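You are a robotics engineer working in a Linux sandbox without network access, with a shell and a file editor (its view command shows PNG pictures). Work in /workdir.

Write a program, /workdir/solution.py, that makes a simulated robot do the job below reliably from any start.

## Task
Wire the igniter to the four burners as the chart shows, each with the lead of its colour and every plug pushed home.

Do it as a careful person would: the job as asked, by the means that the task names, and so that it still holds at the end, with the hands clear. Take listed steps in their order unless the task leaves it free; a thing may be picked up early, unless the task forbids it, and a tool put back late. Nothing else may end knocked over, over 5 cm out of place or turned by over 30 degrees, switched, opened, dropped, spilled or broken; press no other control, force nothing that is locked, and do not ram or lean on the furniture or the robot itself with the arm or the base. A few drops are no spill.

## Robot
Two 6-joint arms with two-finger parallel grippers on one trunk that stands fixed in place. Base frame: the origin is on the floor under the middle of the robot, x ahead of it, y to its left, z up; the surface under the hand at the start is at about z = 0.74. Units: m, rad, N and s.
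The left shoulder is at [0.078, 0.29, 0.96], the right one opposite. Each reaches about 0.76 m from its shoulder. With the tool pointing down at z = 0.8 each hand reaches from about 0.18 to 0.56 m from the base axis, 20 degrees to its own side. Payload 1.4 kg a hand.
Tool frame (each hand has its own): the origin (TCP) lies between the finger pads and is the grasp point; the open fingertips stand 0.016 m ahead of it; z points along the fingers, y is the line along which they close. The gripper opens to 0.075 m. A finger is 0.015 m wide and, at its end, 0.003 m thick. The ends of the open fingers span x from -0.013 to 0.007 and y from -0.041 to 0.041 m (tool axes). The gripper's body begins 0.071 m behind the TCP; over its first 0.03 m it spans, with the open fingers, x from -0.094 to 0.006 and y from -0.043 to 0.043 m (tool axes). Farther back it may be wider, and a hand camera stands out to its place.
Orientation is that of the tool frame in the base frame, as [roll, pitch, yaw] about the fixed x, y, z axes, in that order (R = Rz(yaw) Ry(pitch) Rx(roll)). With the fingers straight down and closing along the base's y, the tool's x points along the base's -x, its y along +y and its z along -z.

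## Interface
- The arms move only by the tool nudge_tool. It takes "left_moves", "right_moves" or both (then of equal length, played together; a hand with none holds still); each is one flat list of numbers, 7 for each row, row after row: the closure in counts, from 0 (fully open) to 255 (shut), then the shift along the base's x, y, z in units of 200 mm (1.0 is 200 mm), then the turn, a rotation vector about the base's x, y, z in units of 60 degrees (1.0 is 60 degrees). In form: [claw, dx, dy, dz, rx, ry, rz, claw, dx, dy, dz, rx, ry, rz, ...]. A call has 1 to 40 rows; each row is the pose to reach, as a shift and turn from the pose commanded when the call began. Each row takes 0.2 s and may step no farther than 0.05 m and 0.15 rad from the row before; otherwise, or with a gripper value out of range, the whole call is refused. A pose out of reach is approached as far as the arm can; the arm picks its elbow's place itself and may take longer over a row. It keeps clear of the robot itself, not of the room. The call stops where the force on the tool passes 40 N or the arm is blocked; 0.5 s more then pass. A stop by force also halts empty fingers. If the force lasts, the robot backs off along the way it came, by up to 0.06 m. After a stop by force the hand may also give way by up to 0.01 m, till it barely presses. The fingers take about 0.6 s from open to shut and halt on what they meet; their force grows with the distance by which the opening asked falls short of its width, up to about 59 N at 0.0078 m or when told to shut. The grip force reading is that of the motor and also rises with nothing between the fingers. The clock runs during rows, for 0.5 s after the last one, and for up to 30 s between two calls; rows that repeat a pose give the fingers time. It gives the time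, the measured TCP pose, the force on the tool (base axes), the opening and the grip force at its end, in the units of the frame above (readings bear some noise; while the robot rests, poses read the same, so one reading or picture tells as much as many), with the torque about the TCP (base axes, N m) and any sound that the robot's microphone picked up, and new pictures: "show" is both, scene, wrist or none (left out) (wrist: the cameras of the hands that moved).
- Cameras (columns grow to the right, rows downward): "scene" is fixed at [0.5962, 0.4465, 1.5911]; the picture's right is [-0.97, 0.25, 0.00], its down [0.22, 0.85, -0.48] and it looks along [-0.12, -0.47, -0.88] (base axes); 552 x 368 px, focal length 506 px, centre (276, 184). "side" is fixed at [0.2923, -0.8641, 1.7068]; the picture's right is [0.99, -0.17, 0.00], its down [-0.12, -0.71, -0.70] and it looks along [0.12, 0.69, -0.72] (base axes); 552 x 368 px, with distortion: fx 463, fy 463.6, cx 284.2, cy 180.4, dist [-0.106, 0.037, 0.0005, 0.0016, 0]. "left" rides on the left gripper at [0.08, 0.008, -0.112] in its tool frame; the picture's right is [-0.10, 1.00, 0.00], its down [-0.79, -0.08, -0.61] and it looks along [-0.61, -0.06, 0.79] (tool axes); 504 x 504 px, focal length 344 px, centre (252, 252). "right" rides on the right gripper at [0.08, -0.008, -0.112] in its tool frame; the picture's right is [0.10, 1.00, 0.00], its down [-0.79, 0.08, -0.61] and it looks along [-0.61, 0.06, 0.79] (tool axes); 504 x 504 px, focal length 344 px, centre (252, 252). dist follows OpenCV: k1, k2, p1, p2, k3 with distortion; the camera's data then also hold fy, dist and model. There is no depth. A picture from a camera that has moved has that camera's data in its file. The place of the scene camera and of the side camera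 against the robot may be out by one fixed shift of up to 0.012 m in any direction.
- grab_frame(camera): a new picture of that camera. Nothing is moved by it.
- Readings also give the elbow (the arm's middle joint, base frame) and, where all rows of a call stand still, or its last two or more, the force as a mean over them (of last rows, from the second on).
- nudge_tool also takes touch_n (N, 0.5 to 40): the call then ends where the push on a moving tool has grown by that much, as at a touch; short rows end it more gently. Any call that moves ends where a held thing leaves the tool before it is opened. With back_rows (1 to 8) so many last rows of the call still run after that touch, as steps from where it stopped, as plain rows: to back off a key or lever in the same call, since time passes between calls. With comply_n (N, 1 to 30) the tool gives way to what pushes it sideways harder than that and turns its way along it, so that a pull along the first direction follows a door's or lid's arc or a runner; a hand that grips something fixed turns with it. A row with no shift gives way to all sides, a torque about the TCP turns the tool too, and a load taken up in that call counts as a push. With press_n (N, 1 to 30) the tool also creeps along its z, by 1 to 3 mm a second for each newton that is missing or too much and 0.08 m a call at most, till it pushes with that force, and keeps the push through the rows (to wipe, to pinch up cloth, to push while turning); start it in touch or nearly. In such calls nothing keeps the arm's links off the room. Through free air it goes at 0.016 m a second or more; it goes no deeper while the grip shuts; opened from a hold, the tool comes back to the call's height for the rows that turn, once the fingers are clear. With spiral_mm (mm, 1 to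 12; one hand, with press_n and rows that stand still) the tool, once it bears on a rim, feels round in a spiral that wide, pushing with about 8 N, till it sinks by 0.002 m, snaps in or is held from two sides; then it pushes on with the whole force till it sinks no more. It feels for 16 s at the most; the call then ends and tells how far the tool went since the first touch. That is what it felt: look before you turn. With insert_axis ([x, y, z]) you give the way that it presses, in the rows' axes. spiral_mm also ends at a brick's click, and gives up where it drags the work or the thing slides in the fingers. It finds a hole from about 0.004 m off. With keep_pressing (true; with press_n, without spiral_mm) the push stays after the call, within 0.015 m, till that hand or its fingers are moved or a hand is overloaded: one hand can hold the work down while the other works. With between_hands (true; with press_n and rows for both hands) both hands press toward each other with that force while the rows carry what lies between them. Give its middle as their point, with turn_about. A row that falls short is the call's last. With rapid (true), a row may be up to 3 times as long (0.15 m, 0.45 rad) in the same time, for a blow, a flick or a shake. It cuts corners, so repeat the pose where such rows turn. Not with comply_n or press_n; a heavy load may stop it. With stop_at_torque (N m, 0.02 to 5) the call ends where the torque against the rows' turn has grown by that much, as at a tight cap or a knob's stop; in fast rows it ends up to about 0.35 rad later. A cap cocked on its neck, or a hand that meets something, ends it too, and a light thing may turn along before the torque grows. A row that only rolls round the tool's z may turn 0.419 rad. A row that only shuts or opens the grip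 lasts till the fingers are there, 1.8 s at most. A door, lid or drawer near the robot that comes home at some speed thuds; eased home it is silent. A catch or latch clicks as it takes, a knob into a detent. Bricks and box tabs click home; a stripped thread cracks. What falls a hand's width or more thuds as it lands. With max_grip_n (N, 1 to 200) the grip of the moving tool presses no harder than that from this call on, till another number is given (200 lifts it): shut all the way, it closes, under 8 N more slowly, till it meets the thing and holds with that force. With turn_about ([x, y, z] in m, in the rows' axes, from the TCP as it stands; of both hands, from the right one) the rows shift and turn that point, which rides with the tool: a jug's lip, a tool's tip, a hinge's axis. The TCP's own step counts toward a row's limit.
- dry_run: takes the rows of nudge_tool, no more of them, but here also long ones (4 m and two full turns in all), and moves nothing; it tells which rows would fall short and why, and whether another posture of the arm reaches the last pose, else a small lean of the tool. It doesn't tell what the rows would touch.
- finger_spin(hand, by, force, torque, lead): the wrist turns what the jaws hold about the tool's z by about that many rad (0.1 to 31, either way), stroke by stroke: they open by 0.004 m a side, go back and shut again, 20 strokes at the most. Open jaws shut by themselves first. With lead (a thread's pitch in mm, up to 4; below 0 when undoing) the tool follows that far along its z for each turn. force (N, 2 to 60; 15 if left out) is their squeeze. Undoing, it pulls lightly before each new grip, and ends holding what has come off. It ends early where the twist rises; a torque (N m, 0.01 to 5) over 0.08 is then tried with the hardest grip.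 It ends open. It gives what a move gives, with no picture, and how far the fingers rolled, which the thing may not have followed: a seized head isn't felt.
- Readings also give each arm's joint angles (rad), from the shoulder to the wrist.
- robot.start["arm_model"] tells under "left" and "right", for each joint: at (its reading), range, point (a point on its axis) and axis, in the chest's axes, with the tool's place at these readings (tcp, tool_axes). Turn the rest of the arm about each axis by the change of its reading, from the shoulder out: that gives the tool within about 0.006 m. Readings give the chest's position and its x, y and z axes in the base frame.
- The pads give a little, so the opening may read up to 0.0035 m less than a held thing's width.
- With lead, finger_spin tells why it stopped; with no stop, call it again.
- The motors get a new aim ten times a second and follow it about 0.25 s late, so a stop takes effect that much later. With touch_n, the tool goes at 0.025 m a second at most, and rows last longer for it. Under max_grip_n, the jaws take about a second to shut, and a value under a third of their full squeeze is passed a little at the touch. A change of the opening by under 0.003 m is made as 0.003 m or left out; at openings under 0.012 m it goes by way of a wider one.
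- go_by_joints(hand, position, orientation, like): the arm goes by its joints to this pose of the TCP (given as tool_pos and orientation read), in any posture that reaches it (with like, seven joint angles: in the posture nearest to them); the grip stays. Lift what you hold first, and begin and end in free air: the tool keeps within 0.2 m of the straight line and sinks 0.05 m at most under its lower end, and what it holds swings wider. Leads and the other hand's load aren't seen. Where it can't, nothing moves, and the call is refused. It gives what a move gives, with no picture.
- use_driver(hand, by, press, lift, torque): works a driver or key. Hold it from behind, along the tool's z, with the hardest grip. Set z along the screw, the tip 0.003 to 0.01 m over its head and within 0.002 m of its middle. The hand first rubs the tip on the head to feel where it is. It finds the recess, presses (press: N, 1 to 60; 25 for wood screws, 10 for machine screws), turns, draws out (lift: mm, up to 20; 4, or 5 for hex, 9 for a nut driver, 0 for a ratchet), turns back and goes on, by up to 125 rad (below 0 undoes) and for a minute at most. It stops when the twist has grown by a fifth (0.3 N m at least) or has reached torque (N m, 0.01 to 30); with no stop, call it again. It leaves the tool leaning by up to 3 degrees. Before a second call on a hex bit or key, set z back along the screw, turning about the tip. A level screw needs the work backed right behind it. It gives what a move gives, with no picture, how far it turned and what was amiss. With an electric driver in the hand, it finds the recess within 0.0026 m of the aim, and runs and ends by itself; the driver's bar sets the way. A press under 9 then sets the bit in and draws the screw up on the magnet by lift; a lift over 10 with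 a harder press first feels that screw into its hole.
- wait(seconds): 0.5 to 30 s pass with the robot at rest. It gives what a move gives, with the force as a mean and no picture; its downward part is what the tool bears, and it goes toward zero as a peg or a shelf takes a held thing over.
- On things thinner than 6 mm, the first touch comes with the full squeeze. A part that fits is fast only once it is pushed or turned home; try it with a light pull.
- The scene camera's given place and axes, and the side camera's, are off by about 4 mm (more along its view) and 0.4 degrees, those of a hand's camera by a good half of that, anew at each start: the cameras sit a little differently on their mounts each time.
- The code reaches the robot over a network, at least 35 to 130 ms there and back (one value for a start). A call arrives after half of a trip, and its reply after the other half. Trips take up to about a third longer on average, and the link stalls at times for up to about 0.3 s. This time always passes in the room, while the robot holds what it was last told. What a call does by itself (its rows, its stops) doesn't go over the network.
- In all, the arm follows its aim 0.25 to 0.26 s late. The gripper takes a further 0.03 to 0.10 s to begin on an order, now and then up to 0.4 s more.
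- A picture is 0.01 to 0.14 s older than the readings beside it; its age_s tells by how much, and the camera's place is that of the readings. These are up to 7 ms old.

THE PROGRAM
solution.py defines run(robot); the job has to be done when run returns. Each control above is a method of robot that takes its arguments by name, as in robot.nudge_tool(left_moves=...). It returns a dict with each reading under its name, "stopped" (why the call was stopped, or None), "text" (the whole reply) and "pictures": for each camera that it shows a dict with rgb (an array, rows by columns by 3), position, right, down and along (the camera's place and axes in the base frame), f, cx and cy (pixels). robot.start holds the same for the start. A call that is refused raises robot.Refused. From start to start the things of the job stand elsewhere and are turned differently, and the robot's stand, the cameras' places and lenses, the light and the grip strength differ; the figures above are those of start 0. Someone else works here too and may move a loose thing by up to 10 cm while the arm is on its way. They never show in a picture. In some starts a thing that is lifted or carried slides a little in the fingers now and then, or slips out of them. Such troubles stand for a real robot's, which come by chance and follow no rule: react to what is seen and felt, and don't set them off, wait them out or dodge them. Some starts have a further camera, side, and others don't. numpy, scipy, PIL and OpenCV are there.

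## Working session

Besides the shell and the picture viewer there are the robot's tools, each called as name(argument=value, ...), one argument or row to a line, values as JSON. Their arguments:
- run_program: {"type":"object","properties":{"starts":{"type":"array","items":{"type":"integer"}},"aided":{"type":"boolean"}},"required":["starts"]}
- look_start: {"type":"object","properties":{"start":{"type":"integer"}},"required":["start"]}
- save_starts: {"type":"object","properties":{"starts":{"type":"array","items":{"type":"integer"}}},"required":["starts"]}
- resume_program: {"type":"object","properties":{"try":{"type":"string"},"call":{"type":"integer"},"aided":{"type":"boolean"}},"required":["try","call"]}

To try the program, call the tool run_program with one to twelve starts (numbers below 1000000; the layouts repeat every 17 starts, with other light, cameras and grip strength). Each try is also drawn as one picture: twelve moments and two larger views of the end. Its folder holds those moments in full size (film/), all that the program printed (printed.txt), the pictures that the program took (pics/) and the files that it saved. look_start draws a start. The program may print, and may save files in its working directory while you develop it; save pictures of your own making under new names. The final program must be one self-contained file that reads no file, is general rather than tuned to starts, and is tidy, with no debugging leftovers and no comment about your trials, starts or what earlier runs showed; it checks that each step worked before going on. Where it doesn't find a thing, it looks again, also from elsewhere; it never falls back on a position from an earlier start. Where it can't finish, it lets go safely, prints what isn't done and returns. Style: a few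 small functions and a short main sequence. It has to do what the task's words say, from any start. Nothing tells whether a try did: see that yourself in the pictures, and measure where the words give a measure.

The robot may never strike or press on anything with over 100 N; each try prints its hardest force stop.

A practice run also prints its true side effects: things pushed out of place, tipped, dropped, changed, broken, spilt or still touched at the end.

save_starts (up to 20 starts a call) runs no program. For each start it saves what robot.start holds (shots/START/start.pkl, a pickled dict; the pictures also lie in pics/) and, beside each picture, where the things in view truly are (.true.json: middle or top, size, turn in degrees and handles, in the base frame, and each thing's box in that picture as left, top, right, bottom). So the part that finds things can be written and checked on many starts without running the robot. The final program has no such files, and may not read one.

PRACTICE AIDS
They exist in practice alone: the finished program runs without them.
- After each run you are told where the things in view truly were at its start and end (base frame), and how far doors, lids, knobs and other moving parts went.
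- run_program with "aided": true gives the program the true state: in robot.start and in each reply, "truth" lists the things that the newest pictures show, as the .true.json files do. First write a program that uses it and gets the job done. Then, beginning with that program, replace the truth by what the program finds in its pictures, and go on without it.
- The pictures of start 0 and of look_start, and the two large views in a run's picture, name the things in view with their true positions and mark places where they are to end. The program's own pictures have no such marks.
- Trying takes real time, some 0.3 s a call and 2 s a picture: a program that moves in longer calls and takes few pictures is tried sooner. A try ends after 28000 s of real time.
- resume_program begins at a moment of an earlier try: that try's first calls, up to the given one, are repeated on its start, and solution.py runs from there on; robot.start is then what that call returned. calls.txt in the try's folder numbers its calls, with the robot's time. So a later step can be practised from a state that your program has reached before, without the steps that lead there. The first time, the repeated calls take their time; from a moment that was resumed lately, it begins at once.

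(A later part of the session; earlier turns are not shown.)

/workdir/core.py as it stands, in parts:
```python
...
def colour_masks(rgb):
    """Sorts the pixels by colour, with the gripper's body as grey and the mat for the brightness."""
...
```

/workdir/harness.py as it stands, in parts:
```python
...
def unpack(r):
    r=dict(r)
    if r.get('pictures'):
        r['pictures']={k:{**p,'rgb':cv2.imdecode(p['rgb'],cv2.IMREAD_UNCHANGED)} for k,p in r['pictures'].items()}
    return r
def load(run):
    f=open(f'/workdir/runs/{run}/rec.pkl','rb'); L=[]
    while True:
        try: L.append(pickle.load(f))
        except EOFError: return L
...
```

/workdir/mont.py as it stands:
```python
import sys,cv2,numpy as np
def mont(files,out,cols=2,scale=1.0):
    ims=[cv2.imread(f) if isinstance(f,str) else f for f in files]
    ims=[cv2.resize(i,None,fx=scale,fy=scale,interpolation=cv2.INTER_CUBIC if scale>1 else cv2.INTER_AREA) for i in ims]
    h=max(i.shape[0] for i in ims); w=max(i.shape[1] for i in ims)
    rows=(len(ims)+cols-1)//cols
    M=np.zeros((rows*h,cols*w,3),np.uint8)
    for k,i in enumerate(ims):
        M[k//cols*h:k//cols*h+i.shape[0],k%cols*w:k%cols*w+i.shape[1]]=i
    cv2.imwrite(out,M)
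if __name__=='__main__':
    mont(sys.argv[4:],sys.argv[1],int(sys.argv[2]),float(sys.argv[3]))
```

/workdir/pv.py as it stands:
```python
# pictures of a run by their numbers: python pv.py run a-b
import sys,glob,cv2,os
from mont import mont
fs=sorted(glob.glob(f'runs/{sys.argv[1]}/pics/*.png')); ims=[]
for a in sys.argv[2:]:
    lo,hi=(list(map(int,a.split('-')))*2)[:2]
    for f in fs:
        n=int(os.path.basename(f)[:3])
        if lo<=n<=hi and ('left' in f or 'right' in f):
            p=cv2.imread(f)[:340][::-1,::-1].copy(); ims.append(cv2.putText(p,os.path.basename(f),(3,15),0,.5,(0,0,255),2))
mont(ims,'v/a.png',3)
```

View /workdir/v/a.png

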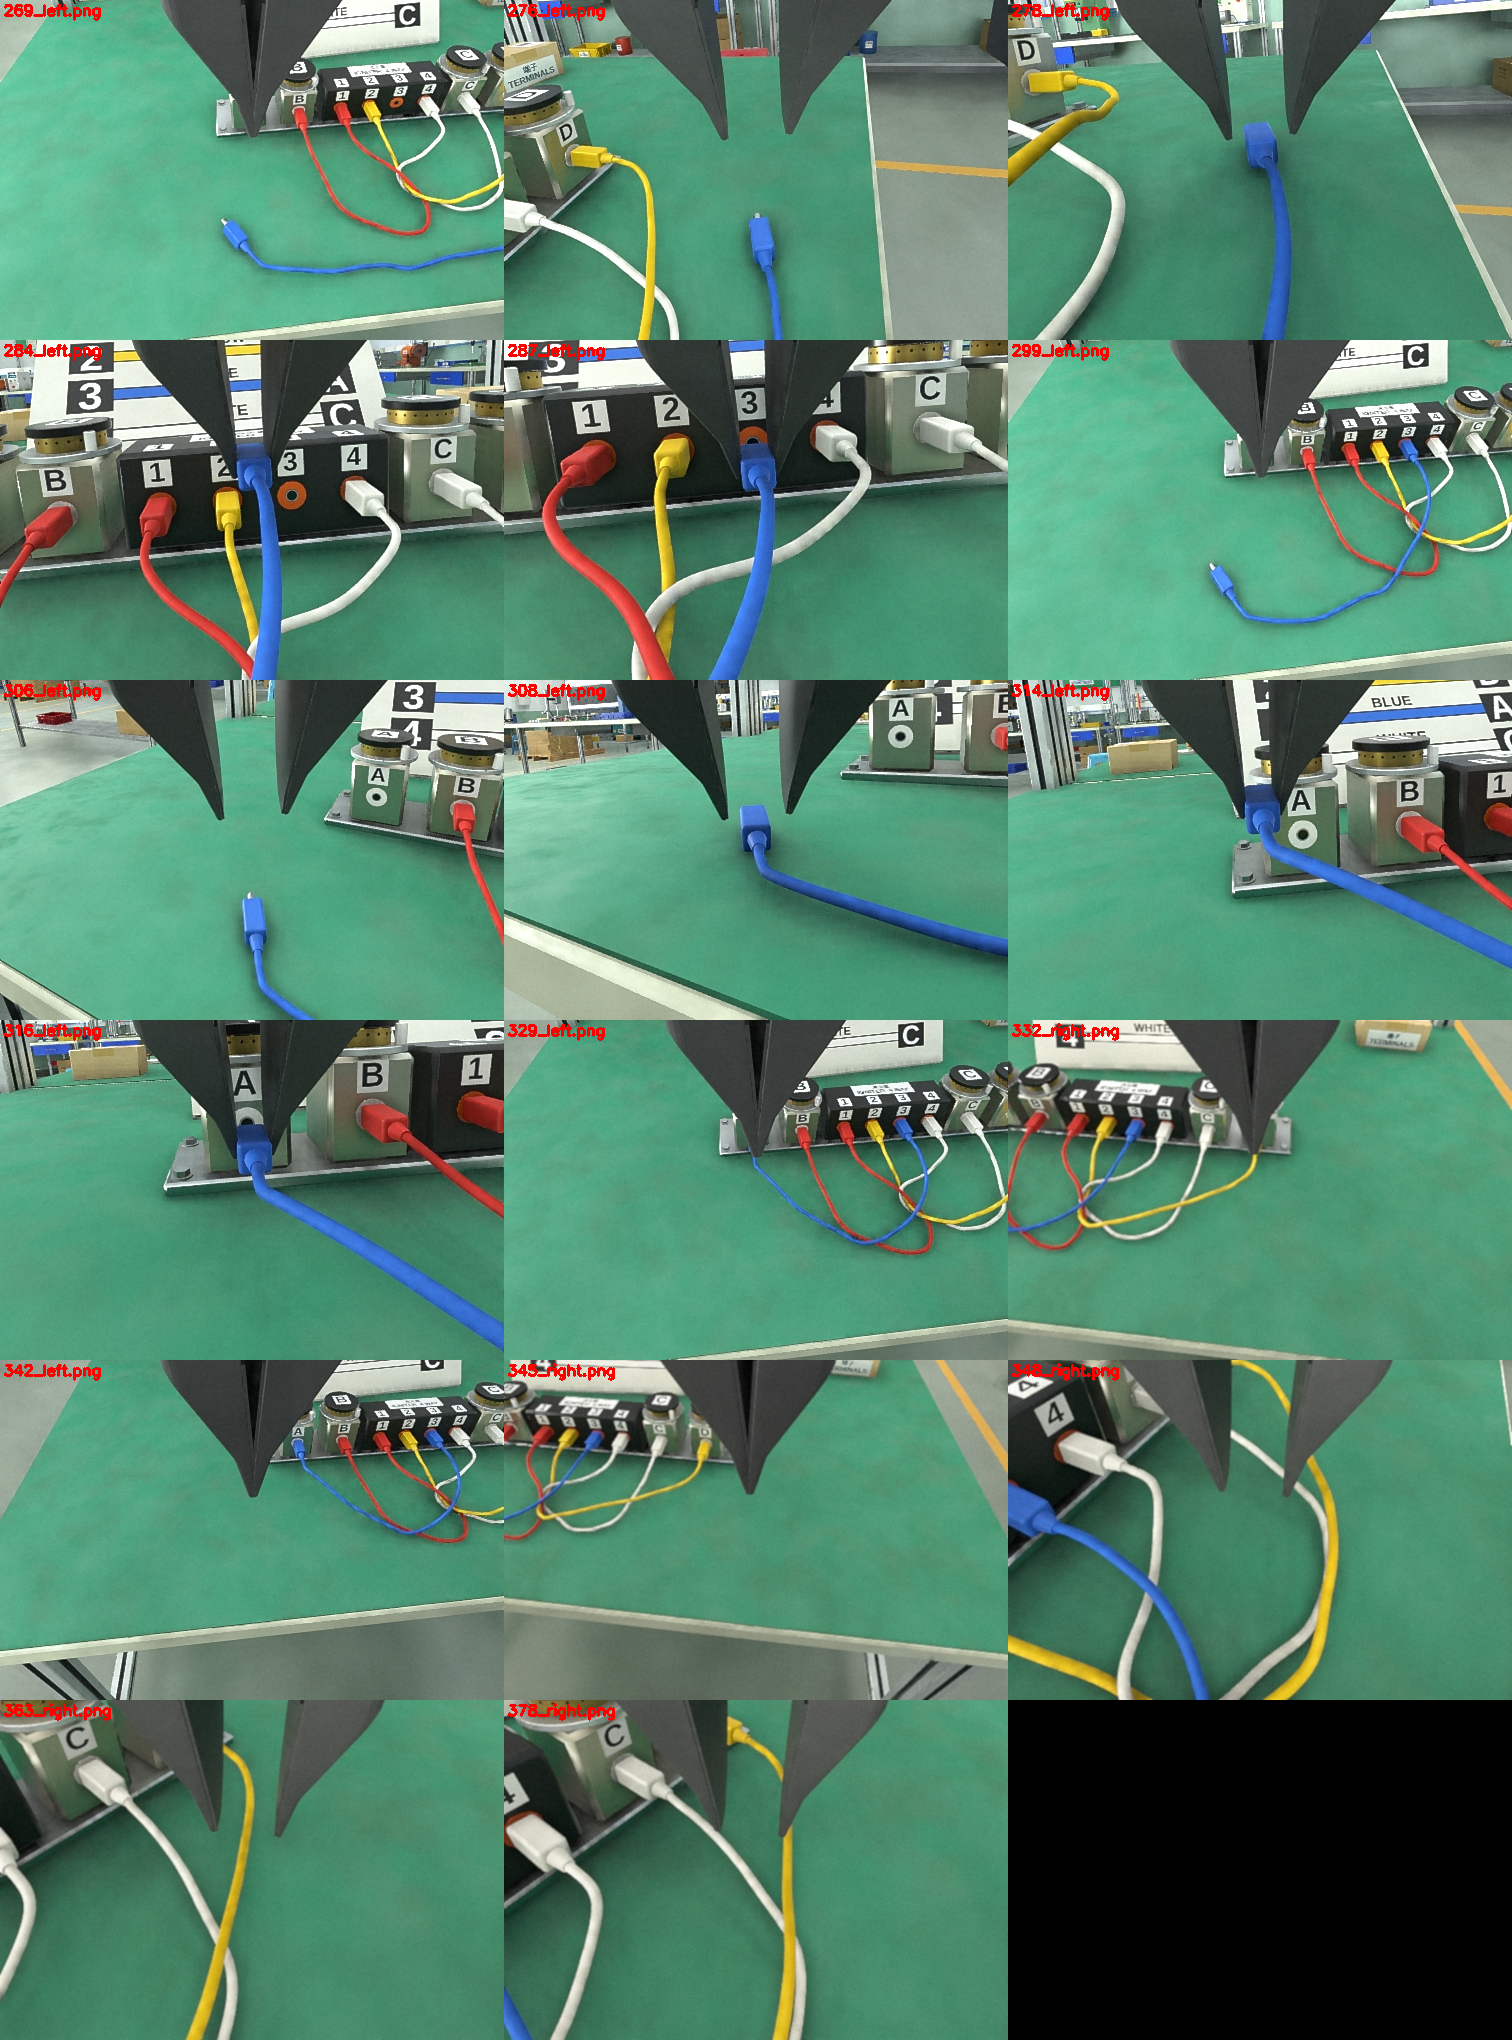

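```bash
cd /workdir && python pv.py 037_start220 135-158 172-175 && sed -n 120,145p runs/037_start220/calls.txt; grep -l "left the tool" runs/*/log.txt | head -20; grep -h "left the tool" runs/03*/log.txt | cut -c1-200 | head
```

```text
120 311.9 s nudge_tool
121 314.9 s nudge_tool
122 319.5 s nudge_tool
123 320.9 s nudge_tool
124 322.1 s nudge_tool
125 322.9 s nudge_tool
126 327.1 s nudge_tool
127 327.9 s nudge_tool
128 331.4 s nudge_tool
129 334.0 s nudge_tool
130 336.7 s nudge_tool
131 339.6 s nudge_tool
132 344.3 s nudge_tool
133 346.5 s nudge_tool
134 350.5 s nudge_tool
135 352.1 s nudge_tool
136 353.9 s nudge_tool
137 356.9 s nudge_tool
138 359.1 s nudge_tool
139 359.9 s nudge_tool
140 362.0 s nudge_tool
141 364.0 s nudge_tool
142 364.8 s nudge_tool
143 367.0 s nudge_tool
144 381.1 s nudge_tool
145 381.9 s nudge_tool
```

View /workdir/v/a.png

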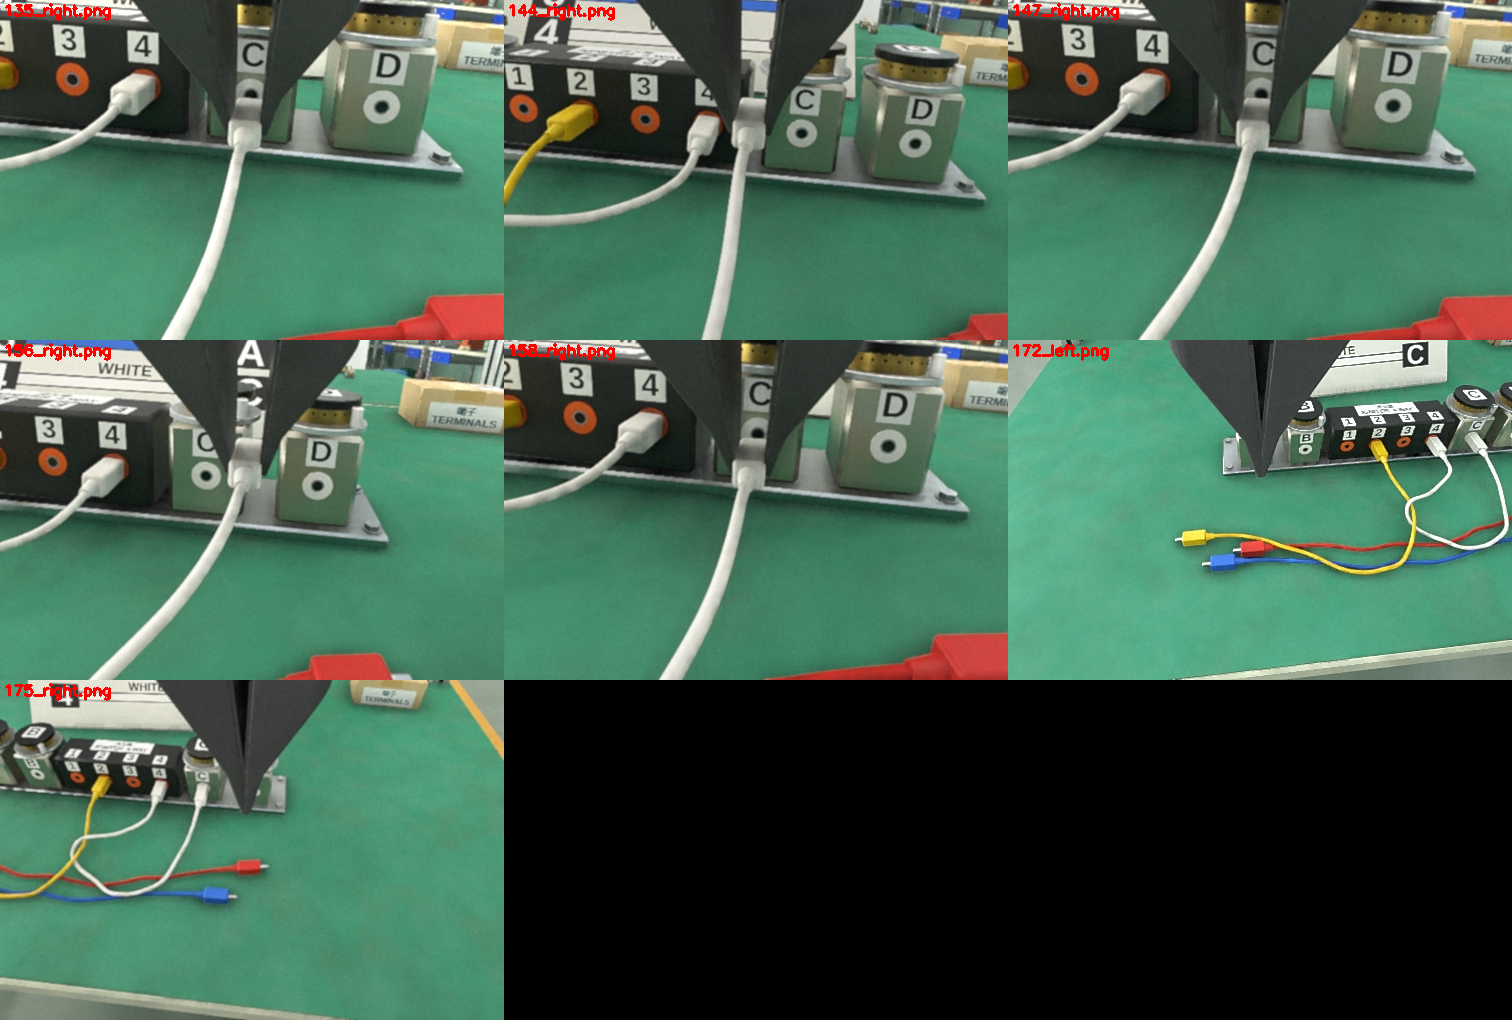

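```bash
cd /workdir && python pv.py 037_start220 211-241 460-477 && sed -n 190,222p runs/037_start220/calls.txt | tr '\n' ';' | sed 's/nudge_tool//g'; cat runs/037_start220/printed.txt
```

```text
190 510.3 s ;191 514.4 s ;192 518.3 s ;193 519.7 s ;194 520.8 s ;195 522.4 s ;196 523.9 s ;197 527.7 s ;198 529.7 s ;199 530.5 s ;200 532.6 s ;201 534.6 s ;202 535.4 s ;203 537.4 s ;204 547.9 s ;205 548.7 s ;206 552.8 s ;207 553.5 s ;208 556.5 s ;209 557.8 s ;210 559.8 s ;211 563.7 s ;212 564.9 s ;213 565.7 s ;214 569.7 s ;215 572.3 s ;216 573.1 s ;217 576.5 s ;218 579.1 s ;219 581.7 s ;220 584.7 s ;221 589.3 s ;222 591.5 s ;Trying again: stopped in row 3 (right hand): the held thing left the tool; the commanded pose is now the measured one
Trying again: the fingers did not close on the cable alone
Trying again: the fingers did not close on the cable alone
Trying again: the fingers did not close on the cable alone
Trying again: a pose is out of reach
Trying again: the fingers did not close on the cable alone
Trying again: the fingers did not close on the cable alone
Trying again: the fingers did not close on the cable alone
Trying again: the fingers did not close on the cable alone
```

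View /workdir/v/a.png

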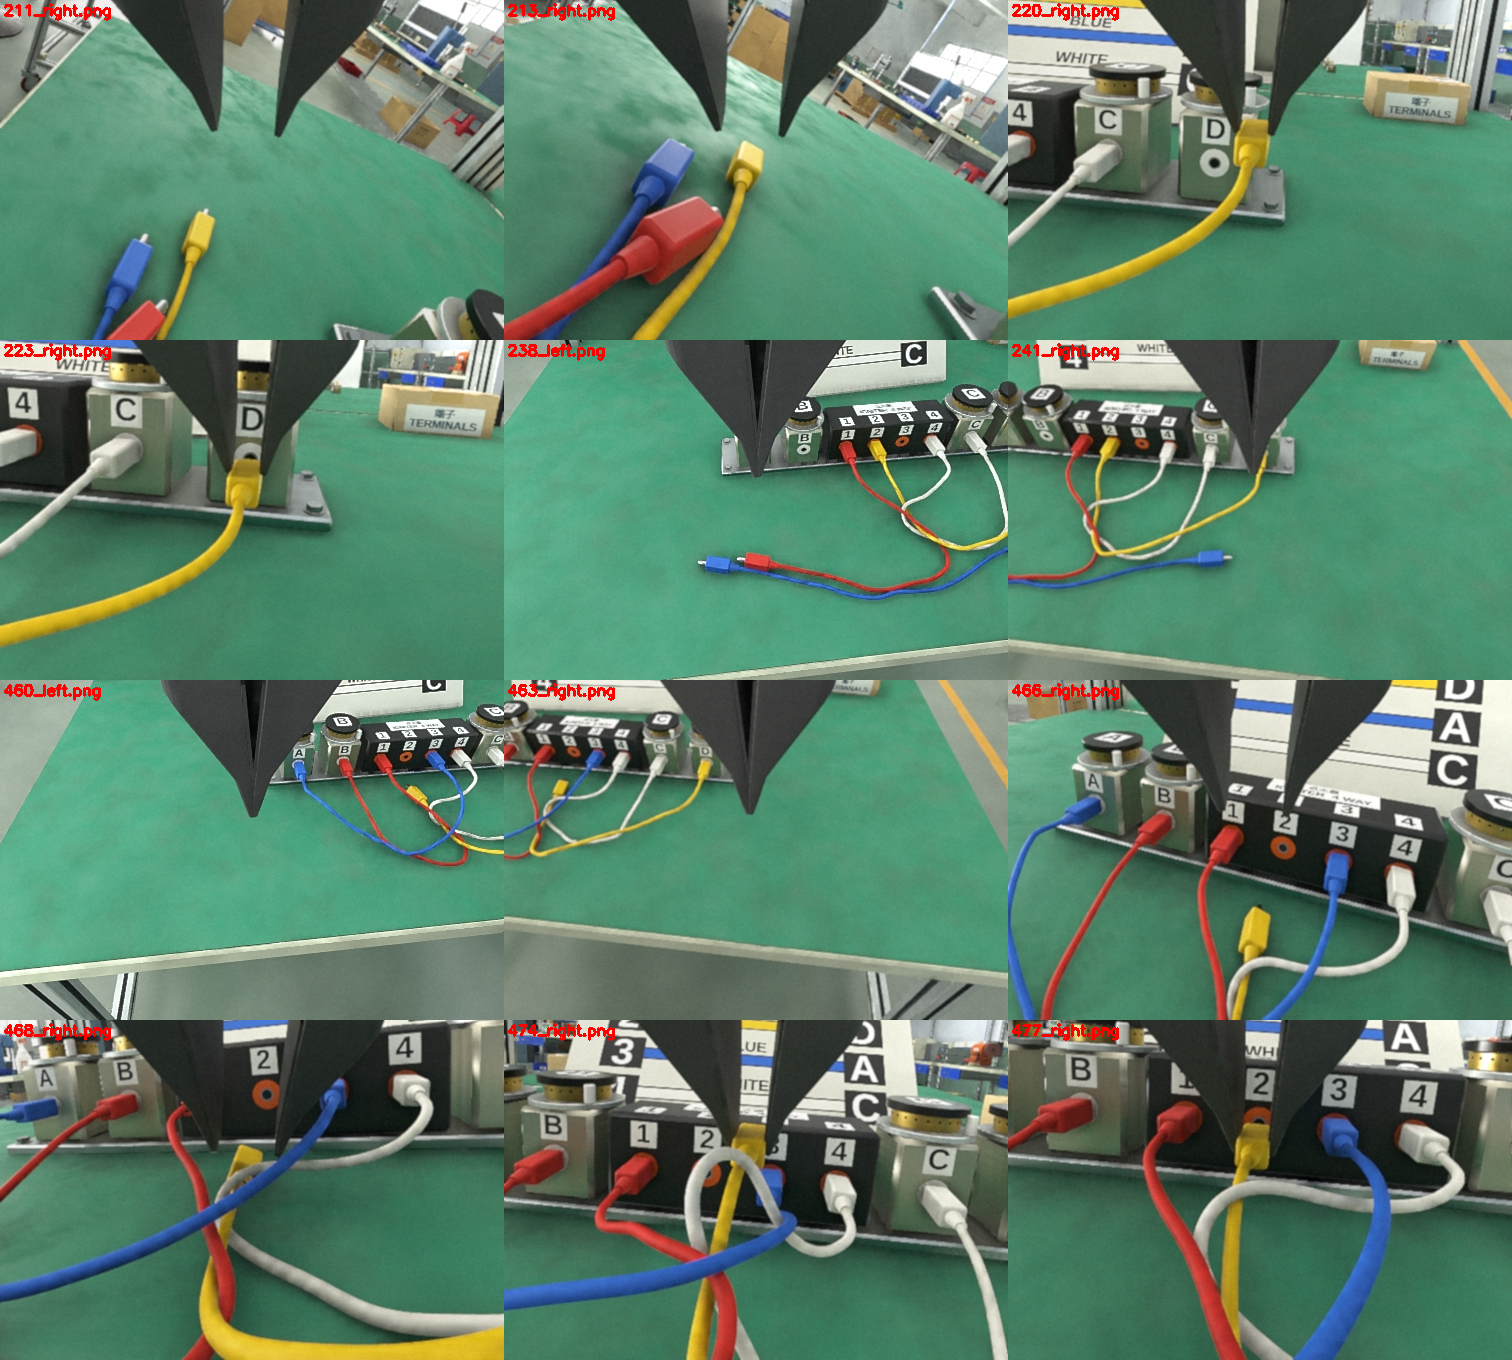

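```bash
cd /workdir && cat build.py | head -30; grep -n "# dev" part3.py | cut -c1-210; ls -d runs/03[0-5]_* | wc -l; grep -h "^grip\|width" runs/035_start*/log.txt | head -5; nproc; df -h . | tail -1
```

```text
import re
s=''.join(open(f'/workdir/part{i}.py').read() for i in (1,2,3))
open('/workdir/core.py','w').write(s)
s='\n'.join(l for l in s.split('\n') if not l.endswith('# dev'))
s=re.sub(r'\n{4,}','\n\n\n',s)
open('/workdir/final.py','w').write(s.rstrip('\n')+'\n')
39:        else: log('  unreachable', y, yaw)  # dev
43:    log(arm.model)  # dev
52:            read_chart.dev = None  # dev
54:            log('chart', dip, y, arm.side, wiring, read_chart.dev and read_chart.dev[3])  # dev
80:    log('survey', REC.n, ' '.join(f'{p.colour[0]}({p.pose[0, 3] * 1e3:.0f},{p.pose[1, 3] * 1e3:.0f},{heading(p.pose):.0f}) {p.share:.2f}' for p in plugs), 'MISSING' * (len(colours) - len(plugs)))  # dev
272:    log('  options', ' '.join(f'{o[1].colour[0]}{"+-"[int(o[1].pose[1, 0] < 0)]}{o[2]}:{rank(o):.2f}' for o in sorted(options, key=rank)[:7]))  # dev
316:    log('  above', desc((plug or job.plug).pose), plug and round(plug.share, 2), round(view.part(view.foreign(job.plug.colour), (plug or job.plug).pose, TOP), 2)); show(view, plug or job.plug, 'above' if pl
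325:    log('  style', job.style, job.socket, len(cables))  # dev
334:    log('  near', desc(closer.pose), round(closer.share, 2)); show(closer.view, closer, 'near')  # dev
341:    log('  off', (gap(grasp, arm.pose()) * 1e3).round(1))  # dev
345:        log('  off2', (gap(grasp, arm.pose()) * 1e3).round(1))  # dev
347:    log('  width', arm.width())  # dev
349:        show(arm.look(), plug, 'WIDTH')  # dev
361:    log('  hold', REC.n, desc(np.linalg.inv(hand @ usual) @ plug.pose), round(plug.share, 2), 'w', arm.width(), truth(colour)); show(view, plug, 'hold')  # dev
370:    log('  lack', round(lack, 1))  # dev
377:    log('  aimed', desc(frame(-SOCKETS[socket]) @ arm.pose() @ hold))  # dev
382:    log('  light', round((arm.pose() @ hold)[0, 3] * 1e3 + 13, 1), desc(frame(-SOCKETS[socket]) @ arm.pose() @ hold), arm.reply[arm.side + '_wrist_force'])  # dev
389:    log('  push', force, round(gap(pose, arm.pose())[0] * 1e3, 1), arm.heard)  # dev
429:    log('  seen', desc(seen))  # dev
433:    log('  down', (gap(grasp, arm.pose()) * 1e3).round(1))  # dev
435:    log('  width', arm.width()); show(arm.look(), Plug('', grip), 'cable')  # dev
449:            log('  PULL', arm.side, desc(grip), desc(end), style)  # dev
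460:    log('PRESS', socket, arm.width(), (gap(pose, arm.pose()) * 1e3).round(1))  # dev
482:    log('JOB', job.arm.side, job.plug.colour, desc(job.plug.pose), job.style, job.socket)  # dev
490:        log('COVERED')  # dev
510:    log('INSPECT', arm.side, list(match_rings(view)), ' '.join(f'{k}:{p.pose[0, 3] * 1e3 + 13:.1f}/{p.share:.2f}' for k, p in plugs.items()))  # dev
528:    if empty: log('REVOKED', empty)  # dev
536:        log('REVOKED', socket)  # dev
560:            log('SETBACK', setback)  # dev
578:        log('NOT DONE', setback)  # dev
39
  width 0.0116
  width 0.0116
  width 0.0116
  width 0.012
  width 0.0116
2
/dev/vda        252G  9.8G   72G  13% /
```

```bash
cd /workdir && d=$(ls -d runs/035_* | head -1); head -60 $d/log.txt | cut -c1-220; cat dbg.py | head -60
```

```text
left mount [-1.8164  1.0796  1.4339] [-0.1 -0.6  0.1  0.6]
  calibrate [2, 3, 4, 5] before 13.6 rms 0.05
  calibrate [0, 1, 2, 3, 4, 5, 6, 7] before 1.1 rms 0.03
  calibrate [2, 3, 4, 5] before 7.0 rms 0.13
  calibrate [1, 2, 3, 4, 5, 6] before 0.6 rms 0.04
  calibrate [2, 3, 4, 5] before 1.4 rms 0.09
  calibrate [2, 3, 4, 5, 6, 7] before 0.8 rms 0.06
  calibrate [2, 3, 4, 5] before 1.7 rms 0.14
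  calibrate [0, 1, 2, 3, 4, 5, 6] before 0.4 rms 0.09
  calibrate [2, 3, 4, 5] before 2.1 rms 0.14
  calibrate [0, 1, 2, 3, 4, 5] before 0.8 rms 0.13
  calibrate [2, 3, 4, 5] before 0.8 rms 0.13
  calibrate [1, 2, 3, 4, 5, 6] before 0.1 rms 0.11
[ 0.4674 -0.0057  0.7721 -0.0063 -0.0004  0.004   0.005   0.0274 -0.0267  0.035   0.0308 -0.0158  0.0365 -0.0013 -0.0002 -0.0014 -0.0005 -0.004  -0.0004  0.0041]
right mount [2.4323 0.3591 1.1439] [ 0.1 -0.9 -0.1  1. ]
  calibrate [2, 3, 4, 5] before 25.7 rms 0.18
  calibrate [0, 1, 2, 3, 4, 5, 6, 7] before 1.3 rms 0.03
  calibrate [2, 3, 4, 5] before 6.7 rms 0.11
  calibrate [1, 2, 3, 4, 5, 6] before 0.8 rms 0.09
  calibrate [2, 3, 4, 5] before 3.5 rms 0.07
  calibrate [0, 1, 2, 3, 4, 5] before 0.8 rms 0.10
  calibrate [2, 3, 4, 5] before 0.7 rms 0.12
  calibrate [1, 2, 3, 4, 5, 6, 7] before 0.3 rms 0.10
  calibrate [2, 3, 4, 5] before 1.5 rms 0.11
  calibrate [2, 3, 4, 5, 6, 7] before 0.6 rms 0.10
  calibrate [2, 3, 4, 5] before 0.7 rms 0.12
  calibrate [1, 2, 3, 4, 5, 6] before 0.5 rms 0.10
[ 0.4867  0.0018  0.7674  0.0008 -0.0001 -0.0093  0.0165 -0.0604 -0.0115 -0.0115  0.0424 -0.0031  0.0414 -0.0006 -0.0001 -0.0003 -0.0004 -0.0015 -0.0001  0.0019]
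chart 27 0 left {2: 'red', 1: 'red', 3: 'yellow', 7: 'yellow', 4: 'blue', 0: 'blue', 5: 'white', 6: 'white'} 0.9063695
FAKE {2: 'blue', 6: 'blue', 3: 'yellow', 7: 'yellow', 4: 'red', 0: 'red', 5: 'white', 1: 'white'}
survey 39 b(-145,288,88) 0.80 b(-187,-102,-116) 0.70 r(-99,207,91) 0.82 r(-88,-187,-90) 0.78 w(-51,-158,-92) 0.81 w(-30,235,88) 0.77 y(-85,-265,-77) 0.94 y(-182,117,103) 0.80 
  options w+1:1.24 w-5:1.79 r-4:1.96 b+2:2.01 w+5:2.04 y+3:2.40 w-1:2.59
JOB right white (-30.2,235.5,-28.1|y88 p2 r-2) (41, -18, 0) 1
  above (-29.4,237.7,-31.3|y87 p3 r1) 0.83 0.0
  style (41, -18, 0) 1 0
  near (-31.1,238.0,-30.5|y87 p1 r2) 0.52
  off [ 1.3  1.2  0.9  2.3 -1.8 -3.7]
  width 0.0116
  calibrate [0, 1, 2, 3, 4] before 0.4 rms 0.10
  hold 49 (-0.1,0.1,-0.7|y-0 p3 r-0) 0.53 w 0.0116 [([424, 89, 815], -89.0, 93), ([425, -180, 747], 107.0, 88)]
  lack 0.0
  resync [-1.1 -1.5 -2.8 -4.7  0.6  1.1]
  resync [ 1.4  1.4  2.4  1.5 -2.3  0.9]
  calibrate [0, 2, 3] before 1.0 rms 0.13
  hold 53 (-1.6,0.1,-1.2|y-0 p6 r-0) 0.73 w 0.0116 [([443, 117, 774], -90.0, 90), ([433, -176, 747], -148.0, 89)]
  lack 0.5
  aimed (-28.5,-1.0,0.7|y-0 p0 r-0)
  light -4.3 (-17.3,-0.3,-0.7|y-0 p-0 r0) [-7.5, -7.0, 0.0]
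  [58] t=153.0 heard: snap
  push 20 0.7 snap
  push -6 0.7 snap
  push 14 0.6 snap
survey 69 b(-146,288,88) 0.74 b(-187,-102,-115) 0.65 r(-99,207,91) 0.82 r(-88,-186,-90) 0.82 w(-47,-176,-59) 0.87 y(-85,-265,-76) 0.89 y(-182,116,104) 0.76 
  options w-5:1.26 r-4:1.83 b+2:1.85 b-6:2.24 r+0:2.29 y+3:2.40 b-2:2.56
JOB left white (-47.3,-175.8,-28.7|y-59 p1 r-0) (41, 0, 0) 5
  above (-48.0,-177.3,-30.4|y-58 p0 r-1) 0.84 0.0
  style (41, 0, 0) 5 461
  near (-47.1,-177.4,-29.1|y-57 p-2 r-1) 0.89
  off [ 0.7 -0.2  1.5 -1.8 -3.6  1.3]
  width 0.0116
import cv2,numpy as np,core,pickle,builtins,os
from mont import mont
if not hasattr(builtins,'log'): builtins.log=lambda *a:None
np.set_printoptions(suppress=True, linewidth=220, precision=4)
def draw(view,pose,im=None,scale=1,col=(255,0,255)):
    im=cv2.resize(view.rgb[...,::-1],None,fx=scale,fy=scale,interpolation=cv2.INTER_CUBIC) if im is None else im
    for part in (core.BODY,np.array([[.013,0,0],[.023,0,0],[.023,0,1e-4]])):
        h=cv2.convexHull(np.float32(view.project(core.carry(pose,part))))
        cv2.polylines(im,[np.int32(((h+.5)*scale-.5)*16)],True,col,1,cv2.LINE_AA,4)
    return im
def crop(view,pose,half=50,scale=4,extra=(),text=''):
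    im=draw(view,pose,None,scale)
    for p in extra: cv2.circle(im,tuple(np.int32(((view.project(p).clip(-999,999)+.5)*scale-.5)*16)),40,(0,255,255),1,cv2.LINE_AA,4)
    c=(view.project(pose[:3,3])*scale).astype(int); h=half*scale
    im=cv2.copyMakeBorder(im,h,h,h,h,cv2.BORDER_CONSTANT); c=c.clip(0,504*scale)
    return cv2.putText(im[c[1]:c[1]+2*h,c[0]:c[0]+2*h].copy(),text,(2,12),0,.42,(0,255,255),1)
def desc(p):
    a=p[:3,0]; return f"({p[0,3]*1e3:.1f},{p[1,3]*1e3:.1f},{p[2,3]*1e3:.1f}|y{np.degrees(np.arctan2(a[1],a[0])):.0f} p{np.degrees(np.arcsin(a[2])):.0f} r{np.degrees(np.arcsin(p[2,1])):.0f})"
def cached(n):
    st,d=pickle.load(open(f'/workdir/cache/{n}.pkl','rb'))
    class Rb: start=st
    arms=[]; f=f'/workdir/cache/m{n}.pkl'; M=pickle.load(open(f,'rb')) if os.path.exists(f) else {}
    for side in('left','right'):
        a=core.Arm(Rb,side); a.all=[]
        if side in M: a.model[:19],a.mount=M[side]
        else: a.find_mount([core.View(a,st['pictures'][side])]); a.model[:13]=d[side]['model'][:13]
        for q,rgb,marks in d[side]['views']:
            a.measured=lambda q=q:q
            v=core.View(a,{**st['pictures'][side],'rgb':rgb}); a.all.append(v)
            if marks is not None and len(marks[0]): a.sightings[v]={int(np.abs(core.SOCKETS[:,1]-p[1]).argmin()):x for p,x in zip(*marks)}
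        del a.measured
        if side not in M:
            v=list(a.sightings)[-1]; a.calibrate(v,a.sightings[v]); M[side]=a.model,a.mount; pickle.dump(M,open(f,'wb'))
            for v in a.all: v.camera=a.pose(v.q)@a.mount
        arms.append(a)
    return arms
SHOWN=[]
def show(view,plug,tag):
    half=int(np.clip(.028*view.focal/core.distance(plug.pose,view.camera),30,80))
    im=crop(view,plug.pose,half,3,extra=core.SOCKETS); im=cv2.resize(im,(220,220),interpolation=cv2.INTER_AREA)
    SHOWN.append(cv2.putText(im,f'{REC.n} {tag} {plug.share:.2f}',(2,12),0,.42,(0,255,255),1))
    if REC.robot: mont(SHOWN,'dbg.png',8)
builtins.show=show; builtins.desc=desc
def truth(col,near=None):
    return [(np.round(np.array(t['centre'])*1e3).astype(int).tolist(),t['yaw'],t['tilt']) for t in REC.last.get('truth',[]) if t['name']==col+' lead plug']
builtins.truth=truth
def dataset(batch='020',tags=None):
    import glob
    for f in sorted(glob.glob(f'/workdir/cache/v{batch}_*.pkl')):
        for d in pickle.load(open(f,'rb')):
            if tags is None or d['tag'] in tags:
                d['rgb']=cv2.imdecode(d['picture']['rgb'],cv2.IMREAD_UNCHANGED); yield d
class _A:
    slack=0;PLAY=0;mount=np.eye(4)
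    def measured(s): return 0
    def pose(s,q): return np.eye(4)
def asview(d):
    v=core.View(_A(),{**d['picture'],'rgb':d['rgb']}); v.camera=d['camera']; return v
def truepos(d):
    o=np.array([.48 if d['rail'][0]<.505 else .53,round(d['rail'][1]/.05)*.05,.776])
```

```bash
cd /workdir && cat > c1.py <<'E'
import glob,re,harness,core,cv2,numpy as np,pickle,os
from mont import mont
out=[]
for d in sorted(glob.glob('runs/03[0-5]_*'))+sorted(glob.glob('runs/02[7-9]_*')):
    if not os.path.exists(d+'/log.txt') or not os.path.exists(d+'/rec.pkl'): continue
    T=open(d+'/log.txt').read().split('\nJOB ')[1:]
    L=None
    for t in T:
        side,col=t.split()[:2]; m=re.search(r'\n  hold (\d+)',t)
        if not m: continue
        L=L or harness.load(d[5:]); n=int(m[1])
        if not L[n][2].get('pictures'): continue
        rgb=harness.unpack(L[n][2])['pictures'][side]['rgb']; M=core.colour_masks(rgb)
        best=0
        for c in core.COLOURS:
            if c==col: continue
            k=cv2.morphologyEx(np.uint8(M[c]&~M[col]),cv2.MORPH_OPEN,np.ones((5,5),np.uint8))[150:215,220:285].sum()
            if c!='white': best=max(best,k)
        out.append((int(best),d[5:],n,col,rgb[90:290,152:352][::-1,::-1,::-1].copy()))
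out.sort(key=lambda o:-o[0]); print(len(out),[o[0] for o in out[:60]])
mont([cv2.putText(o[4],f'{o[1][:3]}_{o[1][9:]} {o[2]}',(2,12),0,.42,(0,255,255),1) for o in out[:42]],'v/a.png',7)
E
python c1.py
```

```text
398 [1640, 1097, 1096, 1075, 1055, 1052, 1024, 1002, 1001, 977, 970, 941, 939, 937, 934, 924, 909, 909, 908, 895, 873, 872, 869, 864, 863, 846, 839, 836, 834, 834, 812, 804, 803, 790, 784, 780, 776, 771, 766, 764, 748, 742, 738, 737, 684, 663, 662, 659, 652, 647, 634, 615, 593, 572, 548, 529, 461, 452, 192, 40]
```

View /workdir/v/a.png

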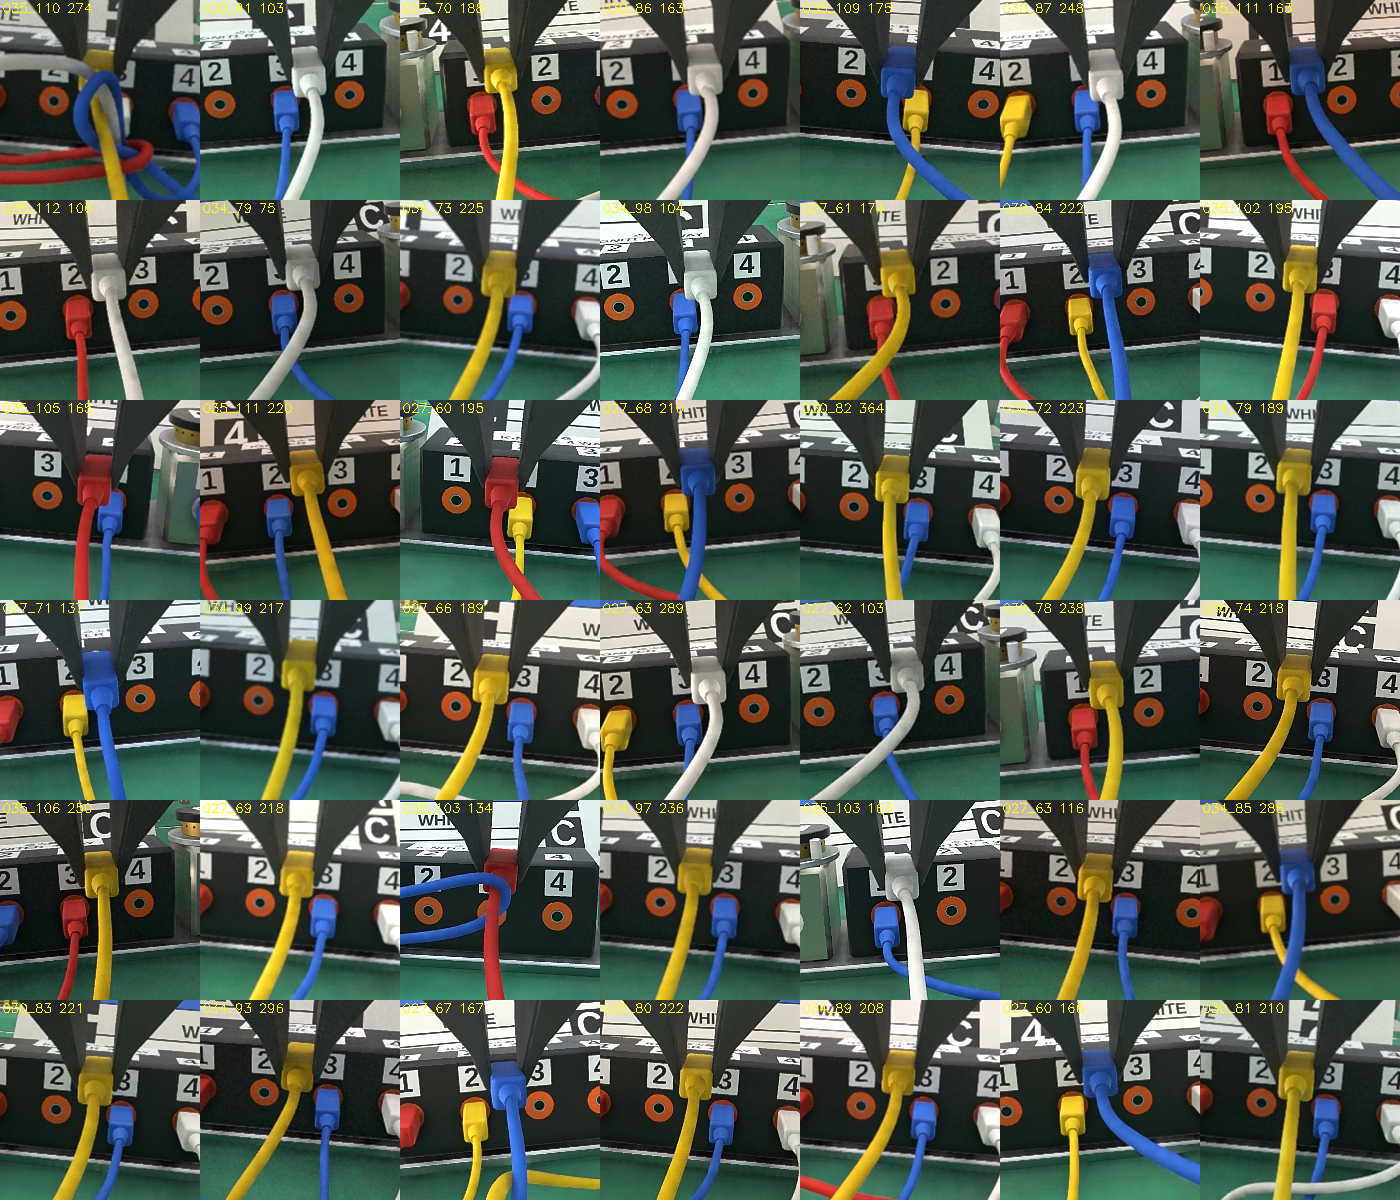

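```bash
cd /workdir && mkdir -p old/v036 && cp part1.py part2.py part3.py final.py old/v036/ && grep -n "def cable_spots" -A22 part1.py | head -40; sed -n 276,290p part3.py; sed -n 424,583p part3.py | grep -n "# dev" | cut -c1-160; cat stub2.py
```

```text
359:def cable_spots(view, colour):
360-    """Places on the open mat where a picture shows this colour."""
361-    spots = lattice((-.21, -.36, TABLE + .003), (-.07, .36, TABLE + .003), .004)
362-    return spots[view.falls_on(view.masks[colour], spots)]
363-
364-
365-def free_cable(view, plug):
366-    """Poses on a plug's cable, with x toward the plug, that have bare mat on both sides."""
367-    own, core = view.masks[plug.colour], lattice((-.012, -.001, 0), (.012, .001, 0), .002)
368-    for spot in cable_spots(view, plug.colour):
369-        ahead = np.degrees(np.arctan2(*(plug.pose[:3, 3] - spot)[1::-1]))
370-        pose = max((frame(spot) @ turned(Z, ahead + turn) for turn in range(-60, 61, 6)), key=lambda pose: view.part(own, pose, core * 1.8))
371-        beside = min(view.part(view.masks['mat'], pose, core * [1.1, 4, 0] + Y * side) for side in (-.0115, .0115))
372-        if view.part(own, pose, core) > .85 and beside > .95 and distance(pose, plug.pose) > .035:
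373-            yield pose
374-
375-
376-find_plugs.dev = []  # dev
            return job
    return None


def stray(scene):
    """A plug that no job gets at. One that is hidden is taken to lie where its cable ends."""
    if scene.plugs:
        return scene.plugs[len(scene.failures) % len(scene.plugs)]
    colour = next(iter(scene.wanted.values()))
    start = SOCKETS[sockets_of(scene.plugged, colour)].sum(0)
    spots = [spot for view in scene.views for spot in cable_spots(view, colour)]
    return Plug(colour, frame(max(spots, key=lambda spot: np.linalg.norm(spot - start), default=start)))


def clear_spot(job, scene):
6:    log('  seen', desc(seen))  # dev
10:    log('  down', (gap(grasp, arm.pose()) * 1e3).round(1))  # dev
12:    log('  width', arm.width()); show(arm.look(), Plug('', grip), 'cable')  # dev
26:            log('  PULL', arm.side, desc(grip), desc(end), style)  # dev
37:    log('PRESS', socket, arm.width(), (gap(pose, arm.pose()) * 1e3).round(1))  # dev
59:    log('JOB', job.arm.side, job.plug.colour, desc(job.plug.pose), job.style, job.socket)  # dev
67:        log('COVERED')  # dev
87:    log('INSPECT', arm.side, list(match_rings(view)), ' '.join(f'{k}:{p.pose[0, 3] * 1e3 + 13:.1f}/{p.share:.2f}' for k, p in plugs.items()))  # dev
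105:    if empty: log('REVOKED', empty)  # dev
113:        log('REVOKED', socket)  # dev
137:            log('SETBACK', setback)  # dev
155:        log('NOT DONE', setback)  # dev
import sys; sys.path.insert(0, '/workdir')
import harness, core, dbg, numpy as np
def run(robot):
    rw=core.read_wiring
    def fake(arms):
        rw(arms); rng=np.random.default_rng(int(robot.start['pictures']['left']['rgb'].sum()))
        w={}
        for c,i,b in zip(rng.permutation(core.COLOURS),core.IGNITER,rng.permutation([0,1,6,7])): w[i]=w[int(b)]=str(c)
        print('FAKE',[w[k][0] for k in range(8)]); log('FAKE',w); return w
    core.read_wiring=fake
    harness.run(robot, core.run)
```

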